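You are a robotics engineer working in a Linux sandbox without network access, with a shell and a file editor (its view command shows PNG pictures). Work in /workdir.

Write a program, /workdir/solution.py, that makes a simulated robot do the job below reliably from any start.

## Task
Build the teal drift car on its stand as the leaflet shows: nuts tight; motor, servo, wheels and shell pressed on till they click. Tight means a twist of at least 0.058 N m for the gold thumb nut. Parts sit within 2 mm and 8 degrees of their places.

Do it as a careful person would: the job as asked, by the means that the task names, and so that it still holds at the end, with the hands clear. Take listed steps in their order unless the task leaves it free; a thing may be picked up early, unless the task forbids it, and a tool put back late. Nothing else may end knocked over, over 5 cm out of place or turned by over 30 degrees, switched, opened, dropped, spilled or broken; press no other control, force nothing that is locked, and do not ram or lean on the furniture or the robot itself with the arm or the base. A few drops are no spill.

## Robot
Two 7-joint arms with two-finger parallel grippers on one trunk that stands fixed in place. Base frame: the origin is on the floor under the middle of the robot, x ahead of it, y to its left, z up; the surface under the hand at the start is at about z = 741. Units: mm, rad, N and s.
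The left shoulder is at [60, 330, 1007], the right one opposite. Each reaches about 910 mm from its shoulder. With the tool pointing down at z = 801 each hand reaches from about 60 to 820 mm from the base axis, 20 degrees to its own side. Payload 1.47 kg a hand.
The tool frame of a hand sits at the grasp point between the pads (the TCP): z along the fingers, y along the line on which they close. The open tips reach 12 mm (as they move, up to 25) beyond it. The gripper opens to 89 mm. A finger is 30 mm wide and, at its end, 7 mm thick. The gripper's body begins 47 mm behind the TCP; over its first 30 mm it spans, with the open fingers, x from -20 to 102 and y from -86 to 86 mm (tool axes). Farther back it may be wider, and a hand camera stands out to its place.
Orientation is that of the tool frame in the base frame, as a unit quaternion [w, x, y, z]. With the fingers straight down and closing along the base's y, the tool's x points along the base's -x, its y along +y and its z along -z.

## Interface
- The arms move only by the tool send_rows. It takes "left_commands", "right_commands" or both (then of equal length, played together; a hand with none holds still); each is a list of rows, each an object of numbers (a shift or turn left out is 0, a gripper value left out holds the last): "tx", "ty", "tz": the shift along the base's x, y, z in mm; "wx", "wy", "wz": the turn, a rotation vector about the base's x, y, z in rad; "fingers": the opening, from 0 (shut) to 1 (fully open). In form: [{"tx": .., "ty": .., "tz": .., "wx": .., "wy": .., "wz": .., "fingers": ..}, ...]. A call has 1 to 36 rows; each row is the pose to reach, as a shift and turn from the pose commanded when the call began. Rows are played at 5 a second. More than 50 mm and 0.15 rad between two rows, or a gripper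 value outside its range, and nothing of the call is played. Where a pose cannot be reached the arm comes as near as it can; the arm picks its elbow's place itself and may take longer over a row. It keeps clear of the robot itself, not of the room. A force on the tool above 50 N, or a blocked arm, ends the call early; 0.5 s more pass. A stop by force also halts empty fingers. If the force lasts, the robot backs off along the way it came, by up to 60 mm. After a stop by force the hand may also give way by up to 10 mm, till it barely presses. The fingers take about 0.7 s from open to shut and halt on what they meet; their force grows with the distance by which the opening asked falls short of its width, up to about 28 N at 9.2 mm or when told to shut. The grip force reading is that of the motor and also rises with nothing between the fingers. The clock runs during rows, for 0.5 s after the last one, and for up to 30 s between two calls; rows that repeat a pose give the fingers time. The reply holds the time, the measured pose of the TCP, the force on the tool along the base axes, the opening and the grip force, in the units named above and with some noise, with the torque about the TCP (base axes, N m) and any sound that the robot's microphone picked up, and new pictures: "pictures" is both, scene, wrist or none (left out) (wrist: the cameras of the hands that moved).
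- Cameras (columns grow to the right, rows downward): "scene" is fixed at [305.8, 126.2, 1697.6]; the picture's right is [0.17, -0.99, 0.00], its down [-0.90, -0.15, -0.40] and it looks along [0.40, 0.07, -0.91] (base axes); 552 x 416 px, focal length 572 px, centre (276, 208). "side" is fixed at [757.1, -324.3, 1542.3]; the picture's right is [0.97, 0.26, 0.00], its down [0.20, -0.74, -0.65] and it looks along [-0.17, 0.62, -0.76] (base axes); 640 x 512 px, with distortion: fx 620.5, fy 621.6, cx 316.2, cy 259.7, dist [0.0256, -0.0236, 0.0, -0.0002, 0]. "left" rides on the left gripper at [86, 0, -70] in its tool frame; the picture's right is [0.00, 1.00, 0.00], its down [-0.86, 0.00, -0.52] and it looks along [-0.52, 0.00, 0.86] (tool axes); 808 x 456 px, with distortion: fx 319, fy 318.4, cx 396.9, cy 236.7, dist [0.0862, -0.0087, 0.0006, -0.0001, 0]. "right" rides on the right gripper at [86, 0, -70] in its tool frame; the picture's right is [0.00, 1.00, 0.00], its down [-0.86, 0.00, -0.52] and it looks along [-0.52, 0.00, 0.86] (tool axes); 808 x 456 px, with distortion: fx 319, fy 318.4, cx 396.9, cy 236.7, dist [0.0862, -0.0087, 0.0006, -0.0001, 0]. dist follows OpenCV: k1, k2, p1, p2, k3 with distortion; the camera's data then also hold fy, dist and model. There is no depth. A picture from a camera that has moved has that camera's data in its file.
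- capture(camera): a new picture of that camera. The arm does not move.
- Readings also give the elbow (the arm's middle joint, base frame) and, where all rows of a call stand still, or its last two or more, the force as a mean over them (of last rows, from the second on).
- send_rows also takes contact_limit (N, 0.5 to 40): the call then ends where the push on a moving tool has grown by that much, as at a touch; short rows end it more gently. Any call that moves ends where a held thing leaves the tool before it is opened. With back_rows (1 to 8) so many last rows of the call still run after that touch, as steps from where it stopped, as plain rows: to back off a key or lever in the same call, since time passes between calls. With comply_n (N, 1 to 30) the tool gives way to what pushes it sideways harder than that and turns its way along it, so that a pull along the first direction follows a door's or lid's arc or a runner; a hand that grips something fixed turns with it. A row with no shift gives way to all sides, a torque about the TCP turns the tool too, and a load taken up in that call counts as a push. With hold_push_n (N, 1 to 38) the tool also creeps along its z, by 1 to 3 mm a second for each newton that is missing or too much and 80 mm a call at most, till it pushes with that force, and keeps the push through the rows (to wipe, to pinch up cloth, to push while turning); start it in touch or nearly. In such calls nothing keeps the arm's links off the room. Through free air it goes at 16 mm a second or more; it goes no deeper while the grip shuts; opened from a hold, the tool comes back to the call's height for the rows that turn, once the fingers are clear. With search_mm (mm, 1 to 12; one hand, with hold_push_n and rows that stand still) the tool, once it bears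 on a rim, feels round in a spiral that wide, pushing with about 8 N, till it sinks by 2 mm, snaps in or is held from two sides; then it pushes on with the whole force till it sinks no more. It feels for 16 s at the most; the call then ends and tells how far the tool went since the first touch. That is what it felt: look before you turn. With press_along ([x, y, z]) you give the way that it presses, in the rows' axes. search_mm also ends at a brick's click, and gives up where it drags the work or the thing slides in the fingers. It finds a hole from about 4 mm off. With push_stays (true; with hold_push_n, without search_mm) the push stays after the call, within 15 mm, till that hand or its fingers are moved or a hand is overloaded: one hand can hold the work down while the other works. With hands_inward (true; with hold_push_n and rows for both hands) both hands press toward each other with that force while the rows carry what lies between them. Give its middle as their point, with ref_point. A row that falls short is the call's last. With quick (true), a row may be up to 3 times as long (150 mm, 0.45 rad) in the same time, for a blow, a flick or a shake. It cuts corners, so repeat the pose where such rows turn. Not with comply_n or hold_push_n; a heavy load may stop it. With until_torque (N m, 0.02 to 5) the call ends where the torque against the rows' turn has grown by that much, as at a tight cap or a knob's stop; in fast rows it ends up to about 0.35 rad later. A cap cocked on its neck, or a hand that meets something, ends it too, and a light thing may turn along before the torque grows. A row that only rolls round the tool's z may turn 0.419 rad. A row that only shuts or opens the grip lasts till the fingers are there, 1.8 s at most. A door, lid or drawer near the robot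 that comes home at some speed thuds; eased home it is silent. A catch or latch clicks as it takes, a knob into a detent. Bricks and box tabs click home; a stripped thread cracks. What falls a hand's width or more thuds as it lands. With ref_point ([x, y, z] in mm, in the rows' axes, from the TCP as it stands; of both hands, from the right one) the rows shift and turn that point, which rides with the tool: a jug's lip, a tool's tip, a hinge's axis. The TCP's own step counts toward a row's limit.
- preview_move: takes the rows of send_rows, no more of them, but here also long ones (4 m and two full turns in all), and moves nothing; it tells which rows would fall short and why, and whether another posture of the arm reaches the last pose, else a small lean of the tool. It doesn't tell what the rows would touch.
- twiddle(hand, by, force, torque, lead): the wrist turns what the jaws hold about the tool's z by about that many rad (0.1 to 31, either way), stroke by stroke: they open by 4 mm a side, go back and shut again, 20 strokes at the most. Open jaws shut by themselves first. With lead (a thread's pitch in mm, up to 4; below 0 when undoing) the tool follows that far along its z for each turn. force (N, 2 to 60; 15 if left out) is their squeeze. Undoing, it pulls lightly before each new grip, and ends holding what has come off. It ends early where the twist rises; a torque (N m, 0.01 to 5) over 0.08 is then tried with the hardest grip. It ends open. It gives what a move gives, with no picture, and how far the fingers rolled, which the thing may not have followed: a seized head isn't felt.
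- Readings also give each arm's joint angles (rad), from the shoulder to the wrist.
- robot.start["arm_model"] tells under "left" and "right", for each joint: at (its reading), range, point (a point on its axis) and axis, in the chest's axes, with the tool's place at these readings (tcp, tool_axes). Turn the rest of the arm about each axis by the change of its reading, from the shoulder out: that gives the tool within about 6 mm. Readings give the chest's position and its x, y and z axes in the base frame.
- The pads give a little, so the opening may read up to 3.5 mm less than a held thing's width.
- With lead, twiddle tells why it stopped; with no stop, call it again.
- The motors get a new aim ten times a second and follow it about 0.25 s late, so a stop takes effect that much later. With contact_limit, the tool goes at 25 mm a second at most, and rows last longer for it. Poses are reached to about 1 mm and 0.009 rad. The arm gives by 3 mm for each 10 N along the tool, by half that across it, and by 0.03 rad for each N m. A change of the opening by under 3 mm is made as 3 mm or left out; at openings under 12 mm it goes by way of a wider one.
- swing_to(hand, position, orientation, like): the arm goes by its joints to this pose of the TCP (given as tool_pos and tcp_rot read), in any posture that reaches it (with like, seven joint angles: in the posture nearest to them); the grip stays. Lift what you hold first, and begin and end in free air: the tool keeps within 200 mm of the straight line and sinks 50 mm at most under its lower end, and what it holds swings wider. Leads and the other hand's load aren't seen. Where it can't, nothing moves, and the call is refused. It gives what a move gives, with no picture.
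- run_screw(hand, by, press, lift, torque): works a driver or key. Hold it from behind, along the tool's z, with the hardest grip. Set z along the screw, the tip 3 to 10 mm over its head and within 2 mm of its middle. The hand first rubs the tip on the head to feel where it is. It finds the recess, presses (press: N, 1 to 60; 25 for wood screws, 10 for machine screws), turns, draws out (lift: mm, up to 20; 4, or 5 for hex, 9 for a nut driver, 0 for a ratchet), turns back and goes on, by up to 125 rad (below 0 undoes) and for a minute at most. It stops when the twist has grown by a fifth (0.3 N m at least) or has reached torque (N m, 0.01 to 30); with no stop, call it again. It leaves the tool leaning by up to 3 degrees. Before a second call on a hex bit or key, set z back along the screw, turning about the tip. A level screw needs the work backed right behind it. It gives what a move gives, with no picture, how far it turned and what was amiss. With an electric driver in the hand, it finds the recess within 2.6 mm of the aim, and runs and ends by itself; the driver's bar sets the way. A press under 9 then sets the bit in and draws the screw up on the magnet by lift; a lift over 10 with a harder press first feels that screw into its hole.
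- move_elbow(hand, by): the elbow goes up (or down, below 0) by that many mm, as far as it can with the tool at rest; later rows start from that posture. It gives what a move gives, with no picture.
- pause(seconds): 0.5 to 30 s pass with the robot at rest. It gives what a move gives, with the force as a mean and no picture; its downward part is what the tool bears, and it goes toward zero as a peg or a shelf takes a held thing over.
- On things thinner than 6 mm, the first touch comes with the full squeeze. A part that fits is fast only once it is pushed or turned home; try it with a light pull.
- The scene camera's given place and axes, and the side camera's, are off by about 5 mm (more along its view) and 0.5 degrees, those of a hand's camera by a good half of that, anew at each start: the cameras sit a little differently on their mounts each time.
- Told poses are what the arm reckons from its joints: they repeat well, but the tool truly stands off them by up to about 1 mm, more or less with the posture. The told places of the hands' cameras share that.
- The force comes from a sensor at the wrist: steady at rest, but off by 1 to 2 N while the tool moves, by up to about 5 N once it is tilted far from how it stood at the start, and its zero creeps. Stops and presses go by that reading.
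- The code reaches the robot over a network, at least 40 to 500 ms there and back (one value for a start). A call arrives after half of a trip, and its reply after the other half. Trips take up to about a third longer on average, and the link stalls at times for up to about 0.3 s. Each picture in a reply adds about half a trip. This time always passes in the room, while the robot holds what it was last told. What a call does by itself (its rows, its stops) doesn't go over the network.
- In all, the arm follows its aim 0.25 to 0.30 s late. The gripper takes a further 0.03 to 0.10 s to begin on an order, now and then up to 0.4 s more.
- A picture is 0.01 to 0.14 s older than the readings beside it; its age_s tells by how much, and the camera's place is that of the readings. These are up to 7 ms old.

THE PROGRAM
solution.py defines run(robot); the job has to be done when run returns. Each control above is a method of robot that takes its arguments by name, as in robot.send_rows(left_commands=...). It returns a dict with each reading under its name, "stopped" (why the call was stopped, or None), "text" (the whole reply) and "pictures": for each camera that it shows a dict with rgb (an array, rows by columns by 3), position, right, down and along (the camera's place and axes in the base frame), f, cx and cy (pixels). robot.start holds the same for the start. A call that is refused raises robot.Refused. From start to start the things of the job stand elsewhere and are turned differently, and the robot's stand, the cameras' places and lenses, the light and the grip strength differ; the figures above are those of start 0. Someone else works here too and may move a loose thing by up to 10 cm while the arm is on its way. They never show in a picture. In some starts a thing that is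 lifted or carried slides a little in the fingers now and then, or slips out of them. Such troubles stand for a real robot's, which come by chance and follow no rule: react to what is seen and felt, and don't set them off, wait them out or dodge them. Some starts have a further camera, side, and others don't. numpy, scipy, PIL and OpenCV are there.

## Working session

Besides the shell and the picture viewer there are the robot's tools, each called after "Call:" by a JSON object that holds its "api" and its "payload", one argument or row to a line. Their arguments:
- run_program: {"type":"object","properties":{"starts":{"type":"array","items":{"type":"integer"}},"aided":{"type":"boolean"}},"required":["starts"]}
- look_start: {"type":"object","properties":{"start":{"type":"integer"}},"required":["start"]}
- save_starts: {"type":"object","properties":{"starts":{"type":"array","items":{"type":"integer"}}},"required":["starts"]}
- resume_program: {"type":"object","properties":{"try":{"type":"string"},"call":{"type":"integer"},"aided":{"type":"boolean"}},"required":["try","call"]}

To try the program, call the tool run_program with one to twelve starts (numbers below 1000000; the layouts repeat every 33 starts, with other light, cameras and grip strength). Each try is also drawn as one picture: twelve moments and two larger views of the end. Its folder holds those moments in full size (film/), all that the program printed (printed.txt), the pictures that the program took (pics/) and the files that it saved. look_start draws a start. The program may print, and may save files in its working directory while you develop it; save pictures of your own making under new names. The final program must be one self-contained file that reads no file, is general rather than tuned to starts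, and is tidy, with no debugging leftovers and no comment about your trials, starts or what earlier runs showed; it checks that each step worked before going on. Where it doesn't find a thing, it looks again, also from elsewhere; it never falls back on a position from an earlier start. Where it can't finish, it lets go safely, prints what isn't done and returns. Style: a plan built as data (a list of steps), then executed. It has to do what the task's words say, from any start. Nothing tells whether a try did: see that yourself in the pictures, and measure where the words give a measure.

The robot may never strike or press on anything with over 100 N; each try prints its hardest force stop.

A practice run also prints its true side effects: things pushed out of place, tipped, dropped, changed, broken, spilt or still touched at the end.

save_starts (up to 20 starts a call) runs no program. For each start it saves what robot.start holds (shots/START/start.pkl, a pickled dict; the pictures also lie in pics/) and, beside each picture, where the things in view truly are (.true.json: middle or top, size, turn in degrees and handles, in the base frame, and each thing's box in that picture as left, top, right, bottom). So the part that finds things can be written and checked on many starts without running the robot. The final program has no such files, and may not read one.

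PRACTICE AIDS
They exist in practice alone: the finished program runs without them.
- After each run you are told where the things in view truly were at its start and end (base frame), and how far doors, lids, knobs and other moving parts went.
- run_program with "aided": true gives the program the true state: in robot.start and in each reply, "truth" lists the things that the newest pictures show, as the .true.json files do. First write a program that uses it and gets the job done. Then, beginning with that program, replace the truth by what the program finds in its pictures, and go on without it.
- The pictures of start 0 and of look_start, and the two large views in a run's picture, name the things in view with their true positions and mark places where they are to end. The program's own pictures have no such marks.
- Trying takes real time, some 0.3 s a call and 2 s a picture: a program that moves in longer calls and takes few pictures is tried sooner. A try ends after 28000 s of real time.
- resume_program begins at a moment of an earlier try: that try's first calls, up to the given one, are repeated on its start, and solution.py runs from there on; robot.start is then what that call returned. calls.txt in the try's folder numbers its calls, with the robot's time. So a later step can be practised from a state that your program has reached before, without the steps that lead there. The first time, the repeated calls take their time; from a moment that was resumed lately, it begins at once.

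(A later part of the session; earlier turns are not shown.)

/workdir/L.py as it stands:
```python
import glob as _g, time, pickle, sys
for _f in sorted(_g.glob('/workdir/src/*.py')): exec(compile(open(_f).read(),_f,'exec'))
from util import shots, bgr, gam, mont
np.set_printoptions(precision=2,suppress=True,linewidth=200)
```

```bash
cd /workdir && cat v/a.txt v/b.txt; ps aux | grep sim.py | head -3
```

```text
start 0: speed [696. 243.] NONE -> l 1.3(ax1 o-0 d2.0 t0) [565. -85.] 2.9 then 2.1 5s | batte [754. 169.] NONE NO RELOCATION [31s]
start 1: bumpe [585. 174.] 4.9(ax0 o9 d0.0 t10) -> l 3.2(ax1 o-10 d2.0 t0) [535. 225.] 3.7 then 1.6 5s | nut [800. 168.] NONE -> l 2.0(ax0 o-0 d2.0 t10) [520. 195.] 3.0 then 1.1 24s | [53s]
start 2: [22s]
start 3: nut [761. 159.] NONE -> l 1.6(ax0 o-10 d4.5 t0) [685. 240.] 2.5 then 1.3 20s | nut [793. 112.] NONE -> l 2.2(ax0 o-0 d2.0 t10) [685. 240.] 3.3 then 1.3 25s | [73s]
start 4: servo [649. 169.] NONE -> l 3.3(ax0 o10 d1.0 t0) [ 505. -135.] 4.4 then 2.3 7s | speed [519. 103.] 4.9(ax0 o3 d0.0 t10) -> l 1.3(ax1 o-0 d2.0 t0) [ 505. -135.] 2.3 then 2.1 3s | bumpe [566. 147.] NONE -> l 2.6(ax1 o10 d1.0 t0) [460. 150.] 4.1 then 2.0 7s | [46s]
start 5: motor [754. 230.] NONE -> l 1.5(ax1 o5 d3.0 t0) [626.  -8.] 2.4 then 1.8 6s | speed [659. 481.] 5.0(ax0 o-9 d0.0 t20) -> l 2.9(ax0 o0 d0.0 t10) [625. -10.] 4.4 then 2.1 4s | bumpe [796. 214.] NONE -> l 5.6(ax1 o10 d0.0 t10) [610. -25.] 8.3 then 1.4 7s | nut [896. 296.] NONE -> l 3.8(ax0 o10 d1.0 t40) [685. 350.] 5.9 then 1.0 22s | [70s]
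start 6: batte [672.  47.] NONE -> l 1.7(ax1 o-0 d2.0 t0) [565. -90.] 2.2 then 2.3 6s | nut [805. 231.] NONE -> l 1.9(ax0 o-0 d2.0 t10) [505. 195.] 3.0 then 1.1 24s | shell [ 785. -140.] NONE -> r 3.2(ax1 o-0 d7.0 t11) [ 430. -135.] 5.1 then 0.1 7s | [64s]
start 7: [29s]
start 8: bumpe [617.  64.] NONE -> l 1.7(ax1 o-0 d2.0 t0) [550.  15.] 2.1 then 1.4 6s | nut [743. 128.] NONE -> l 2.8(ax0 o5 d1.0 t0) [580.  15.] 3.3 then 1.0 27s | [61s]
start 9: nut [772.  61.] NONE -> l 1.9(ax0 o-0 d2.0 t10) [505. 120.] 3.0 then 1.0 22s | [51s]
start 10: servo [558. 120.] NONE -> l 2.0(ax1 o-0 d3.0 t0) [505. 120.] 2.2 then 2.3 5s | speed [742. 143.] 4.9(ax0 o9 d0.0 t0) -> l 4.4(ax0 o10 d0.0 t0) [505. 165.] 5.1 then 2.1 6s | bumpe [726.  45.] NONE -> l 2.5(ax1 o-0 d0.0 t10) [520. -15.] 3.5 then 1.4 6s | nut [755. 105.] NONE -> l 1.7(ax0 o10 d3.0 t10) [520.  60.] 2.6 then 1.0 28s | [81s]
start 11: motor [782. -94.] 5.1(ax0 o9 d3.0 t40) -> l 2.1(ax0 o10 d4.5 t40) [520. 182.] 5.3 then 1.2 8s | speed [758.  61.] NONE -> l 2.1(ax1 o-0 d0.0 t10) [505. 165.] 3.1 then 2.1 8s | nut [ 721. -175.] NONE -> r 2.3(ax0 o-0 d4.5 t0) [ 505. -105.] 3.0 then 1.0 19s | [71s]
start 12: motor [851. -13.] NONE -> l 3.3(ax0 o10 d4.5 t50) [580.  42.] 6.2 then 1.8 8s | servo [854. 232.] NONE -> l 2.9(ax0 o-0 d-1.0 t20) [580.  40.] 4.4 then 2.3 6s | batte [629. 184.] NONE -> l 1.7(ax1 o-0 d2.0 t0) [565.  40.] 2.2 then 2.3 6s | nut [803. 311.] NONE -> l 1.6(ax0 o-0 d2.0 t10) [565.  55.] 2.8 then 1.0 25s | shell [678. -98.] NONE NO RELOCATION [80s]
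start 13: nut [819. 128.] NONE -> l 2.2(ax0 o10 d3.0 t20) [595.  -0.] 3.5 then 1.0 25s | shell [ 710. -125.] NONE -> r 1.5(ax1 o-0 d13.0 t0) [ 550. -105.] 1.9 then 0.0 8s | [71s]
start 14: servo [800.  99.] NONE -> l 2.5(ax0 o-10 d2.0 t20) [580. -75.] 3.9 then 2.3 9s | nut [777. 217.] NONE -> l 1.8(ax0 o-0 d2.0 t10) [505. 180.] 2.9 then 1.0 27s | nut [677. -98.] NONE -> l 1.6(ax0 o-0 d2.0 t10) [580. -75.] 2.2 then 1.0 18s | shell [ 756. -134.] NONE -> r 2.2(ax1 o-0 d10.0 t4) [ 430. -135.] 4.1 then 0.5 5s | [87s]
start 17: servo [570. 138.] 4.7(ax0 o9 d-1.0 t10) -> l 2.9(ax0 o10 d0.0 t10) [565. 300.] 4.2 then 2.7 6s | batte [658. 193.] NONE -> l 3.7(ax0 o10 d1.0 t30) [685. 255.] 5.2 then 2.6 5s | bumpe [781. -41.] NONE -> l 3.8(ax0 o10 d1.0 t40) [640. 300.] 6.7 then 1.8 5s | nut [787. -96.] NONE -> r 3.6(ax0 o-0 d2.0 t10) [505. 120.] 5.3 then 1.0 20s | nut [767. 169.] NONE -> l 1.7(ax0 o-0 d2.0 t10) [685. 240.] 2.6 then 1.3 23s | [83s]
start 18: servo [644. 252.] NONE -> l 1.5(ax1 o-0 d1.0 t0) [475. 305.] 2.7 then 2.8 5s | bumpe [720. -40.] 4.6(ax0 o-3 d0.0 t20) -> l 2.8(ax1 o0 d0.0 t10) [520. 260.] 4.1 then 1.4 5s | [33s]
start 19: servo [735. 142.] NONE -> l 3.4(ax1 o10 d1.0 t0) [505. 135.] 4.0 then 2.3 5s | speed [791. 112.] NONE -> l 2.9(ax1 o5 d-0.0 t20) [505.  90.] 4.3 then 2.1 5s | nut [ 685. -194.] NONE -> r 2.5(ax0 o5 d4.5 t0) [ 505. -135.] 3.2 then 1.0 15s | [51s]
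start 20: servo [787. 311.] NONE -> l 2.3(ax1 o0 d1.0 t10) [ 505. -135.] 3.9 then 2.3 8s | nut [725. 154.] NONE -> l 3.8(ax0 o5 d0.0 t10) [595. 240.] 4.7 then 1.3 31s | [69s]
start 21: batte [589. 413.] NONE -> l 2.9(ax1 o-0 d2.0 t0) [ 535. -105.] 4.3 then 2.3 5s | bumpe [809. 178.] NONE -> l 3.2(ax1 o-0 d0.0 t10) [ 535. -105.] 4.6 then 1.4 5s | nut [655. -80.] NONE -> l 1.5(ax0 o-10 d4.5 t0) [ 550. -105.] 2.0 then 1.0 17s | [66s]
start 22: bumpe [735.  64.] NONE -> l 2.5(ax1 o-0 d0.0 t10) [550. 270.] 3.9 then 1.7 6s | [34s]
start 23: motor [734. 196.] NONE -> l 1.5(ax1 o-0 d2.0 t0) [519.  88.] 3.1 then 1.7 5s | servo [787.  94.] NONE -> l 2.7(ax1 o5 d0.0 t20) [505. 105.] 4.1 then 2.3 6s | bumpe [733. 100.] NONE NO RELOCATION nut [753. -89.] NONE -> r 3.1(ax0 o-0 d2.0 t10) [505.  90.] 4.2 then 1.0 23s | [68s]
start 24: batte [592. 155.] NONE NO RELOCATION [35s]
start 25: servo [625. 232.] 4.4(ax0 o9 d-1.0 t10) -> l 2.9(ax0 o10 d0.0 t10) [565. 160.] 3.7 then 2.8 7s | speed [682. 163.] NONE -> l 2.8(ax0 o5 d0.0 t10) [565. 160.] 3.5 then 2.1 7s | batte [763. 296.] NONE -> l 1.7(ax1 o-0 d2.0 t0) [565. 145.] 2.4 then 2.3 5s | shell [780. -46.] NONE -> r 4.6(ax1 o-0 d4.0 t13) [475. -35.] 6.5 then 0.1 9s | [62s]
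start 26: motor [722. -67.] NONE -> l 1.1(ax0 o10 d4.5 t20) [519. -47.] 2.3 then 1.7 6s | nut [790. -98.] NONE -> r 3.7(ax0 o-0 d2.0 t10) [535. -45.] 4.7 then 1.0 26s | [67s]
start 27: servo [798. 276.] 4.5(ax0 o6 d-1.0 t10) -> l 2.2(ax0 o-0 d1.0 t10) [505.  60.] 3.5 then 2.3 8s | [44s]
start 28: motor [678. 436.] NONE -> l 3.6(ax1 o5 d0.0 t10) [521. 208.] 4.9 then 1.3 6s | nut [797. -31.] NONE -> l 2.5(ax0 o10 d3.0 t30) [505. 150.] 4.4 then 1.0 27s | nut [800.  13.] NONE -> l 2.5(ax0 o10 d3.0 t30) [505. 150.] 4.4 then 1.0 24s | [90s]
start 29: servo [816. 159.] 4.6(ax0 o-9 d0.0 t20) -> l 3.0(ax0 o-5 d1.0 t20) [520.  60.] 4.6 then 2.3 6s | nut [733. -79.] NONE -> l 2.1(ax0 o10 d3.0 t20) [565. -75.] 3.2 then 1.0 28s | shell [ 783. -163.] NONE -> r 4.6(ax1 o0 d4.0 t20) [ 430. -135.] 6.8 then 0.3 7s | [78s]
start 30: nut [699. -83.] NONE -> l 1.9(ax0 o-0 d2.0 t10) [ 535. -105.] 2.7 then 1.0 20s | [57s]
start 31: servo [792. 158.] NONE -> l 2.8(ax0 o-0 d-1.0 t10) [475.  95.] 4.6 then 2.3 7s | [32s]
start 32: bumpe [742. 411.] NONE -> l 2.9(ax1 o-0 d2.0 t0) [685. 300.] 3.8 then 1.8 5s | nut [808.  -2.] NONE -> l 2.5(ax0 o10 d3.0 t30) [580. -75.] 4.2 then 1.0 21s | [50s]
agent     4607  0.0  0.0   4320  2632 ?        S    09:17   0:00 grep sim.py
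```

```bash
cd /workdir && ls -la && wc -l src/*.py && cat build.sh
```

```text
total 228
drwxr-xr-x  8 agent agent  4096 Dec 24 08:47 .
drwxr-xr-x 22 root  root   4096 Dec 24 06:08 ..
-rw-r--r--  1 agent agent   226 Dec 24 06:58 L.py
-rw-r--r--  1 agent agent  1535 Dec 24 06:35 armfit.py
-rwxr-xr-x  1 agent agent    98 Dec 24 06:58 build.sh
-rw-r--r--  1 agent agent  1463 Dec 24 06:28 cal5.pkl
-rw-r--r--  1 agent agent   278 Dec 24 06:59 cal8r.pkl
-rw-r--r--  1 agent agent  1476 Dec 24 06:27 cam0.py
-rw-r--r--  1 agent agent  1263 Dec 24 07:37 col.py
-rw-r--r--  1 agent agent   971 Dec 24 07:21 dev0.py
-rw-r--r--  1 agent agent  8961 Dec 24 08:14 dev1.py
-rw-r--r--  1 agent agent  1930 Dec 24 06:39 dim_ch.py
-rw-r--r--  1 agent agent  2019 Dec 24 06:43 dim_parts.py
-rw-r--r--  1 agent agent  1812 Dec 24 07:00 dim_shell.py
-rw-r--r--  1 agent agent  2682 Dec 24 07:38 dims.py
-rw-r--r--  1 agent agent  1537 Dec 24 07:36 dv.py
-rw-r--r--  1 agent agent   814 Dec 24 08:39 exp.py
-rw-r--r--  1 agent agent  1265 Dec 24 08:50 ft.py
-rw-r--r--  1 agent agent  3340 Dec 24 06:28 gridcal.py
-rw-r--r--  1 agent agent  6101 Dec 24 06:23 lib0.py
-rw-r--r--  1 agent agent   909 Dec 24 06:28 meas.py
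-rw-r--r--  1 agent agent   634 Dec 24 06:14 mont.py
-rw-r--r--  1 agent agent  1343 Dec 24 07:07 orth.py
drwxr-xr-x  2 agent agent  4096 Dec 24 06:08 pics
drwxr-xr-x 28 agent agent  4096 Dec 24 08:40 runs
drwxr-xr-x 35 agent agent  4096 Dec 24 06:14 shots
-rw-r--r--  1 agent agent  2187 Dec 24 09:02 sim.py
-rw-r--r--  1 agent agent 70313 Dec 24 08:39 solution.py
drwxr-xr-x  2 agent agent  4096 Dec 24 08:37 src
drwxr-xr-x  3 agent agent  4096 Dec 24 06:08 start0
-rw-r--r--  1 agent agent  1957 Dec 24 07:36 stiff.py
-rw-r--r--  1 agent agent   670 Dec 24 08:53 t.py
-rw-r--r--  1 agent agent  1567 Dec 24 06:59 t2.py
-rw-r--r--  1 agent agent   406 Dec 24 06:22 util.py
drwxr-xr-x  2 agent agent  4096 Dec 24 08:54 v
  201 src/a_geom.py
  178 src/b_view.py
   60 src/c_calib.py
  173 src/d_kit.py
  245 src/e_arm.py
  304 src/f_plan.py
  139 src/g_find.py
   72 src/h_steps.py
 1372 total
#!/bin/bash
# build.sh [dev files...] -> solution.py
cd /workdir; cat src/*.py "$@" > solution.py
```

```bash
cd /workdir && cat src/a_*.py src/b_*.py
```

```text
"""Builds the teal drift car on its stand, in the order of the leaflet.

Lengths are mm and angles rad; poses are 4x4 matrices in the base frame unless said otherwise.
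The car's frame has x from the bumper to the motor, z up and its origin under the chassis plate.
"""
import heapq
import itertools
import re
from dataclasses import dataclass, field, replace
from functools import lru_cache

import cv2
import numpy as np
from scipy.spatial.transform import Rotation

X, Y, Z = np.eye(3)
DEG = np.pi / 180


class Trouble(Exception):
    """A step did not go as planned."""


# ---------------------------------------------------------------- geometry

def rot(vector):
    return cv2.Rodrigues(np.asarray(vector, float))[0]


def rotvec(matrix):
    return Rotation.from_matrix(matrix[:3, :3]).as_rotvec()


def pose(place=(0, 0, 0), turn=(0, 0, 0)):
    """A pose from a place and a rotation vector or matrix."""
    result = np.eye(4)
    result[:3, :3] = turn if np.ndim(turn) == 2 else rot(turn)
    result[:3, 3] = place
    return result


def inv(frame):
    return pose(-frame[:3, :3].T @ frame[:3, 3], frame[:3, :3].T)


def apply(frame, points):
    return np.asarray(points, float) @ frame[:3, :3].T + frame[:3, 3]


def shifted(frame, by):
    return pose(by) @ frame


def nudged(frame, step):
    """The pose after a small step in its own axes: three mm, then three hundredths of a rad."""
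    return frame @ pose(step[:3], np.asarray(step[3:6]) / 100)


def step_between(first, second):
    relative = inv(first) @ second
    return np.r_[relative[:3, 3], 100 * rotvec(relative)]


def gap(first, second):
    """Distance and angle between two poses."""
    step = step_between(first, second)
    return np.linalg.norm(step[:3]), np.linalg.norm(step[3:]) / 100


def unit(vectors):
    return vectors / (np.linalg.norm(vectors, axis=-1, keepdims=True) + 1e-12)


def orthonormal(matrix):
    left, _, right = np.linalg.svd(matrix)
    return left @ right


def heading(direction):
    return np.arctan2(direction[1], direction[0])


# ---------------------------------------------------------------- shapes

@dataclass
class Solid:
    """A convex prism given by its two end faces, corner by corner. A curved one shows no edges between them."""
    ends: np.ndarray
    colour: str
    curved: bool = False

    def at(self, frame):
        return Solid(apply(frame, self.ends), self.colour, self.curved)

    def planes(self):
        """Outward normals and offsets of the side faces, then of the two end faces."""
        first, second = self.ends
        normals = np.vstack([np.cross(np.roll(first, -1, 0) - first, second - first),
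                             [np.cross(end - end.mean(0), np.roll(end, -1, 0) - end).sum(0) for end in self.ends]])
        anchors = np.vstack([first, self.ends[:, 0]])
        normals = unit(normals * np.sign(((anchors - self.ends.mean((0, 1))) * normals).sum(1))[:, None])
        return normals, (normals * anchors).sum(1)


@dataclass
class Patch:
    """A hole or a window in a surface: its outline, the way that it faces and the colour round it."""
    outline: np.ndarray
    normal: np.ndarray
    colour: str

    def at(self, frame):
        return Patch(apply(frame, self.outline), frame[:3, :3] @ self.normal, self.colour)


def prism(outline, span, colour, axis=2, curved=False):
    """An outline drawn out along an axis; the outline is in the two axes that follow that one."""
    ends = [np.c_[outline, np.full(len(outline), level)] for level in span]
    return Solid(np.roll(np.array(ends, float), axis + 1, axis=2), colour, curved)


def block(xs, ys, zs, colour):
    return prism([(xs[0], ys[0]), (xs[1], ys[0]), (xs[1], ys[1]), (xs[0], ys[1])], zs, colour)


def circle(centre, radius, axis, sides):
    angles = (np.arange(sides) + 0.5) * 2 * np.pi / sides
    return np.roll(centre, -axis - 1)[:2] + radius * np.c_[np.cos(angles), np.sin(angles)]


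def rod(centre, radius, span, colour, axis=2):
    """A cylinder along an axis; the centre's own coordinate on that axis is not used."""
    return prism(circle(centre, radius, axis, 24 if radius > 3.5 else 12), span, colour, axis, True)


def disc(centre, radius, normal, colour):
    """A round patch that faces along one of the axes."""
    axis = int(np.argmax(abs(normal)))
    return Patch(prism(circle(centre, radius, axis, 16), [centre[axis]], colour, axis).ends[0], normal, colour)


def slab(half_x, half_y, radius, zs, colour):
    """A plate with rounded corners."""
    angles = np.linspace(0, np.pi / 2, 5)
    arcs = [np.array([sx * (half_x - radius), sy * (half_y - radius)])
            + radius * np.c_[np.cos(angles + k * np.pi / 2), np.sin(angles + k * np.pi / 2)]
            for k, (sx, sy) in enumerate(((1, 1), (-1, 1), (-1, -1), (1, -1)))]
    return prism(np.vstack(arcs), zs, colour, 2, True)


def both(half):
    return -half, half


class Shape:
    """Solids and patches with points sampled along their edges. `blurred` solids have no edges to go by."""

    def __init__(self, solids, patches=(), blurred=(), spacing=1.0):
        self.sharp, self.patches, self.blurred = list(solids), list(patches), list(blurred)
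        self.solids = self.sharp + self.blurred
        self.planes = [solid.planes() for solid in self.solids]
        self.corners = np.vstack([solid.ends.reshape(-1, 3) for solid in self.solids])
        edges = []
        for solid, (normals, _) in zip(self.sharp, self.planes):
            (first, second), paint = solid.ends, (solid.colour, solid.ends.mean((0, 1)))
            for k in range(len(first)):
                after = (k + 1) % len(first)
                edges += [(first[k], first[after], normals[k], normals[-2], False, *paint),
                          (second[k], second[after], normals[k], normals[-1], False, *paint),
                          (first[k], second[k], normals[k], normals[k - 1], solid.curved, *paint)]
        for patch in self.patches:
            edges += [(start, stop, patch.normal, 0 * X, False, patch.colour, start + stop - patch.outline.mean(0))
                      for start, stop in zip(patch.outline, np.roll(patch.outline, -1, 0))]
        starts, stops, left, right, soft, colours, insides = (np.array(column) for column in zip(*edges))
        counts = np.maximum(1, np.round(np.linalg.norm(stops - starts, axis=1) / spacing)).astype(int)
        edge = np.repeat(np.arange(len(edges)), counts)
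        share = np.concatenate([(np.arange(count) + 0.5) / count for count in counts])
        self.points = starts[edge] + share[:, None] * (stops - starts)[edge]
        self.tangents, self.soft = unit(stops - starts)[edge], soft[edge]
        self.normals = np.stack([left, right], 1)[edge]
        self.colours, self.insides = colours[edge], insides[edge]

    def hides(self, points, eye):
        """Which of the points lie behind or inside a solid, seen from the eye."""
        hidden = np.zeros(len(points), bool)
        rays = eye - points
        for normals, offsets in self.planes:
            rate, room = rays @ normals.T, offsets - 0.05 - points @ normals.T
            reach = room / np.where(abs(rate) < 1e-9, 1e-9, rate)
            enter = np.where(rate < 0, reach, 0).max(1)
            hidden |= np.maximum(enter, 0) < np.where(rate >= 0, reach, 1).min(1)
        return hidden

    def seen_edges(self, eye):
        """The edge samples that show from the eye, and which of them are on an outline."""
        facing = np.einsum('nkc,nc->nk', self.normals, unit(eye - self.points))
        facing = facing > np.where(self.normals[:, 1].any(1), 0.03, 0.3)[:, None]
        outline = facing[:, 0] ^ facing[:, 1]
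        index = np.flatnonzero(outline | (facing[:, 0] & ~self.soft))
        index = index[~self.hides(self.points[index], eye)]
        return index, outline[index]

# ---------------------------------------------------------------- pictures

PAINTS = {  # hue in degrees and how far it may stray, the least saturation, the least brightness beside the mat's
    'red': (354, 9, 0.55, 0.12), 'orange': (24.5, 7, 0.72, 0.2), 'gold': (39, 7, 0.42, 0.2), 'tan': (31, 5, 0.35, 0.2),
    'yellow': (50, 7, 0.55, 0.15), 'green': (146, 18, 0.4, 0.1), 'teal': (187, 11, 0.4, 0.1),
    'azure': (209, 7, 0.6, 0.2), 'blue': (226, 10, 0.45, 0.15), 'pink': (333, 11, 0.35, 0.15)}


class View:
    """A picture with its camera; `mount` corrects the told camera pose."""

    def __init__(self, picture, mount=np.eye(4)):
        axes = np.array([picture['right'], picture['down'], picture['along']], float).T
        self.told = pose(picture['position'], orthonormal(axes))
        self.frame = self.told @ mount
        self.rgb = np.asarray(picture['rgb'])[:, :, :3]
        self.focal = np.array([picture['f'], picture.get('fy') or picture['f']], float)
        self.centre = np.array([picture['cx'], picture['cy']], float)
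        self.dist = np.zeros(5) if picture.get('dist') is None else np.array(picture['dist'], float)
        self.size = np.array(self.rgb.shape[1::-1])
        self.screens = []

    @property
    def eye(self):
        return self.frame[:3, 3]

    def project(self, points, frame=None):
        frame = self.frame if frame is None else frame
        local = (np.asarray(points, float) - frame[:3, 3]) @ frame[:3, :3]
        flat = np.clip(local[..., :2] / np.maximum(local[..., 2:], 1e-3), -1.8, 1.8)
        x, y = flat[..., 0], flat[..., 1]
        k1, k2, p1, p2, k3 = self.dist
        r2 = x * x + y * y
        gain = 1 + r2 * (k1 + r2 * (k2 + r2 * k3))
        bent = np.stack([x * gain + 2 * p1 * x * y + p2 * (r2 + 2 * x * x),
                         y * gain + p1 * (r2 + 2 * y * y) + 2 * p2 * x * y], -1)
        return bent * self.focal + self.centre

    def on_level(self, pixels, z):
        """Where the rays through these pixels meet a level plane."""
        lens = np.array([[self.focal[0], 0, self.centre[0]], [0, self.focal[1], self.centre[1]], [0, 0, 1]])
        flat = cv2.undistortPointsIter(np.asarray(pixels, float).reshape(-1, 1, 2), lens, self.dist,
                                       None, None, (3, 30, 1e-8)).reshape(-1, 2)
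        rays = np.c_[flat, np.ones(len(flat))] @ self.frame[:3, :3].T
        return self.eye + rays * ((z - self.eye[2]) / np.minimum(rays[:, 2], -1e-3))[:, None]

    def scale(self, points):
        """Pixels for each mm at these points."""
        return self.focal[0] / np.maximum((points - self.eye) @ self.frame[:3, 2], 1)

    def shows(self, points, screens=()):
        """Which of the points are in the picture and not behind one of these screens or of its own."""
        points = np.atleast_2d(points)
        pixels = self.project(points)
        shown = ((pixels > 4) & (pixels < self.size - 5)).all(-1)
        for shape, frame in [*self.screens, *screens]:
            index = np.flatnonzero(shown)
            back = inv(frame)
            shown[index] = ~shape.hides(apply(back, points[index]), apply(back, self.eye))
        return shown

    @lru_cache(12)
    def smooth(self):
        return cv2.GaussianBlur(self.rgb.astype(np.float32), (0, 0), 0.6)

    @lru_cache(12)
    def hsv(self):
        """Hue, saturation and brightness, taken against the grey of the mat."""
        pixels = self.smooth()[::4, ::4].reshape(-1, 3)
        top = pixels.max(1)
        grey = pixels[(np.ptp(pixels, axis=1) <= 0.3 * top) & (top >= np.median(top))]
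        white = np.median(grey, axis=0) if len(grey) else np.full(3, 150, np.float32)
        return cv2.split(cv2.cvtColor(self.smooth() / white, cv2.COLOR_RGB2HSV))

    @lru_cache(60)
    def match(self, colour):
        """How well each pixel has that colour, from 0 to 1."""
        hue, saturation, value = self.hsv()
        if colour == 'black':
            tests = [(0.6 - value) / 0.2, (0.14 - saturation * value) / 0.05]
        elif colour in PAINTS:
            middle, stray, vivid, bright = PAINTS[colour]
            tests = [2 - abs((hue - middle + 180) % 360 - 180) / (0.7 * stray),
                     0.5 + (saturation - vivid) / 0.2, 2 * value / bright - 1]
        else:
            tests = [(value - 0.2) / 0.2, (0.45 - saturation) / 0.2]
        return np.clip(np.minimum.reduce(tests), 0, 1)


def profiles(image, pixels, normals, offsets, along=(-1.5, 0, 1.5)):
    """The image sampled across an edge at each pixel, averaged along the edge."""
    tangents = normals[:, ::-1] * [1, -1]
    total = 0
    for side in along:
        at = (pixels + side * tangents)[:, None] + offsets[..., None] * normals[:, None]
        at = at.astype(np.float32)
        total = total + cv2.remap(image, at[..., 0], at[..., 1], cv2.INTER_CUBIC, borderMode=cv2.BORDER_REPLICATE)
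    return total / len(along)


def find_edges(view, shape, frame, index, outline, reach):
    """Looks up to `reach` px across these edge samples: the pixels found, their normals and their weights.

    On the outline of a painted solid, an edge counts by how much of that paint ends at it.
    """
    points = apply(frame, shape.points[index])
    pixels = view.project(points)
    run = view.project(points + 0.1 * shape.tangents[index] @ frame[:3, :3].T) - pixels
    normals = unit(run)[:, ::-1] * [-1, 1]
    normals *= np.where(((view.project(apply(frame, shape.insides[index])) - pixels) * normals).sum(1) > 0, -1, 1)[:, None]
    offsets = np.arange(-np.ceil(reach) - 1.5, np.ceil(reach) + 1.6, 0.5)
    colours = profiles(view.smooth(), pixels, normals, offsets)
    change = np.linalg.norm(colours[:, 2:] - colours[:, :-2], axis=2)
    middle, level, offsets = change[:, 1:-1], cv2.blur(colours.max(2), (5, 1))[:, 2:-2], offsets[2:-2]
    strength = middle / np.sqrt(level + 15)
    worth = ((middle >= change[:, :-2]) & (middle > change[:, 2:])).astype(float)
    for colour in set(shape.colours[index]) & set(PAINTS):
        rows = np.flatnonzero(outline & (shape.colours[index] == colour))
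        if len(rows):
            inside, outside = (profiles(view.match(colour), pixels[rows], normals[rows], offsets + side)
                               for side in (-1.8, 1.8))
            worth[rows] *= np.clip(0.1 + 1.5 * (inside - outside), 0.1, 1)
    best = (np.sqrt(strength) * worth * np.exp(-0.5 * (offsets / (0.7 * reach)) ** 2)).argmax(1)
    rows = np.arange(len(points))
    before, peak, after = (change[rows, best + k] for k in range(3))
    found = offsets[best] + 0.25 * (before - after) / np.minimum(before - 2 * peak + after, -1e-6)
    weights = np.clip(strength[rows, best] - 0.25, 0, 1) * worth[rows, best] * (abs(found) <= reach)
    weights *= np.linalg.norm(run, axis=1) > 0.025 * view.scale(points)
    return pixels + np.clip(found, -reach, reach)[:, None] * normals, normals, weights


def jacobian(residuals, size):
    here = residuals(np.zeros(size))
    return here, np.array([(residuals(1e-3 * e) - here) * 1e3 for e in np.eye(size)]).T


def freedoms(axes, spread):
    """A spread given in some frame as rows for `fit_edges`; `axes` is the part's pose in that frame."""
    return np.diag(spread) @ np.kron(np.eye(2), axes[:3, :3])


def fit_edges(views, shape, start, spread, screens=(), reaches=(5, 3, 2, 1.5), prior=None):
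    """Refines a pose on the edges in the views.

    `spread` says how far the pose may be from `prior`, in the units of `nudged`; a row of it for each
    freedom that has its own direction. Returns the pose and the share of the outline that was found.
    """
    frame, prior = start, start if prior is None else prior
    rows = np.diag(spread) if np.ndim(spread) == 1 else spread
    stiffness = np.linalg.inv(rows.T @ rows + 1e-8 * np.eye(6))
    samples = []
    for view in views:
        index, outline = shape.seen_edges(apply(inv(frame), view.eye))
        shown = view.shows(apply(frame, shape.points[index]), screens)
        if shown.sum() > 8:
            samples.append((view, index[shown], outline[shown]))
    if not samples:
        return start, 0.0
    outline = np.concatenate([sample[2] for sample in samples])
    for reach in reaches:
        found = [find_edges(view, shape, frame, *sample, reach) for view, *sample in samples]
        weights = np.concatenate([f[2] for f in found])

        def residuals(step):
            moved = nudged(frame, step)
            return np.concatenate([((view.project(apply(moved, shape.points[index])) - pixels) * normals).sum(1)
                                   for (view, index, _), (pixels, normals, _) in zip(samples, found)])

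        errors, slopes = jacobian(residuals, 6)
        off, step = step_between(prior, frame), np.zeros(6)
        for tolerance in np.geomspace(reach, max(0.25 * reach, 0.4), 6):
            trust = weights * np.where(outline, 1, 0.3) / (1 + ((errors + slopes @ step) / tolerance) ** 2) ** 2
            weighted = slopes.T * trust / 0.8 ** 2
            step = -np.linalg.solve(weighted @ slopes + stiffness, weighted @ errors + stiffness @ off)
        frame, errors = nudged(frame, step), errors + slopes @ step
    return frame, float(np.mean(((weights > 0.12) & (abs(errors) < 0.9))[outline]))
```

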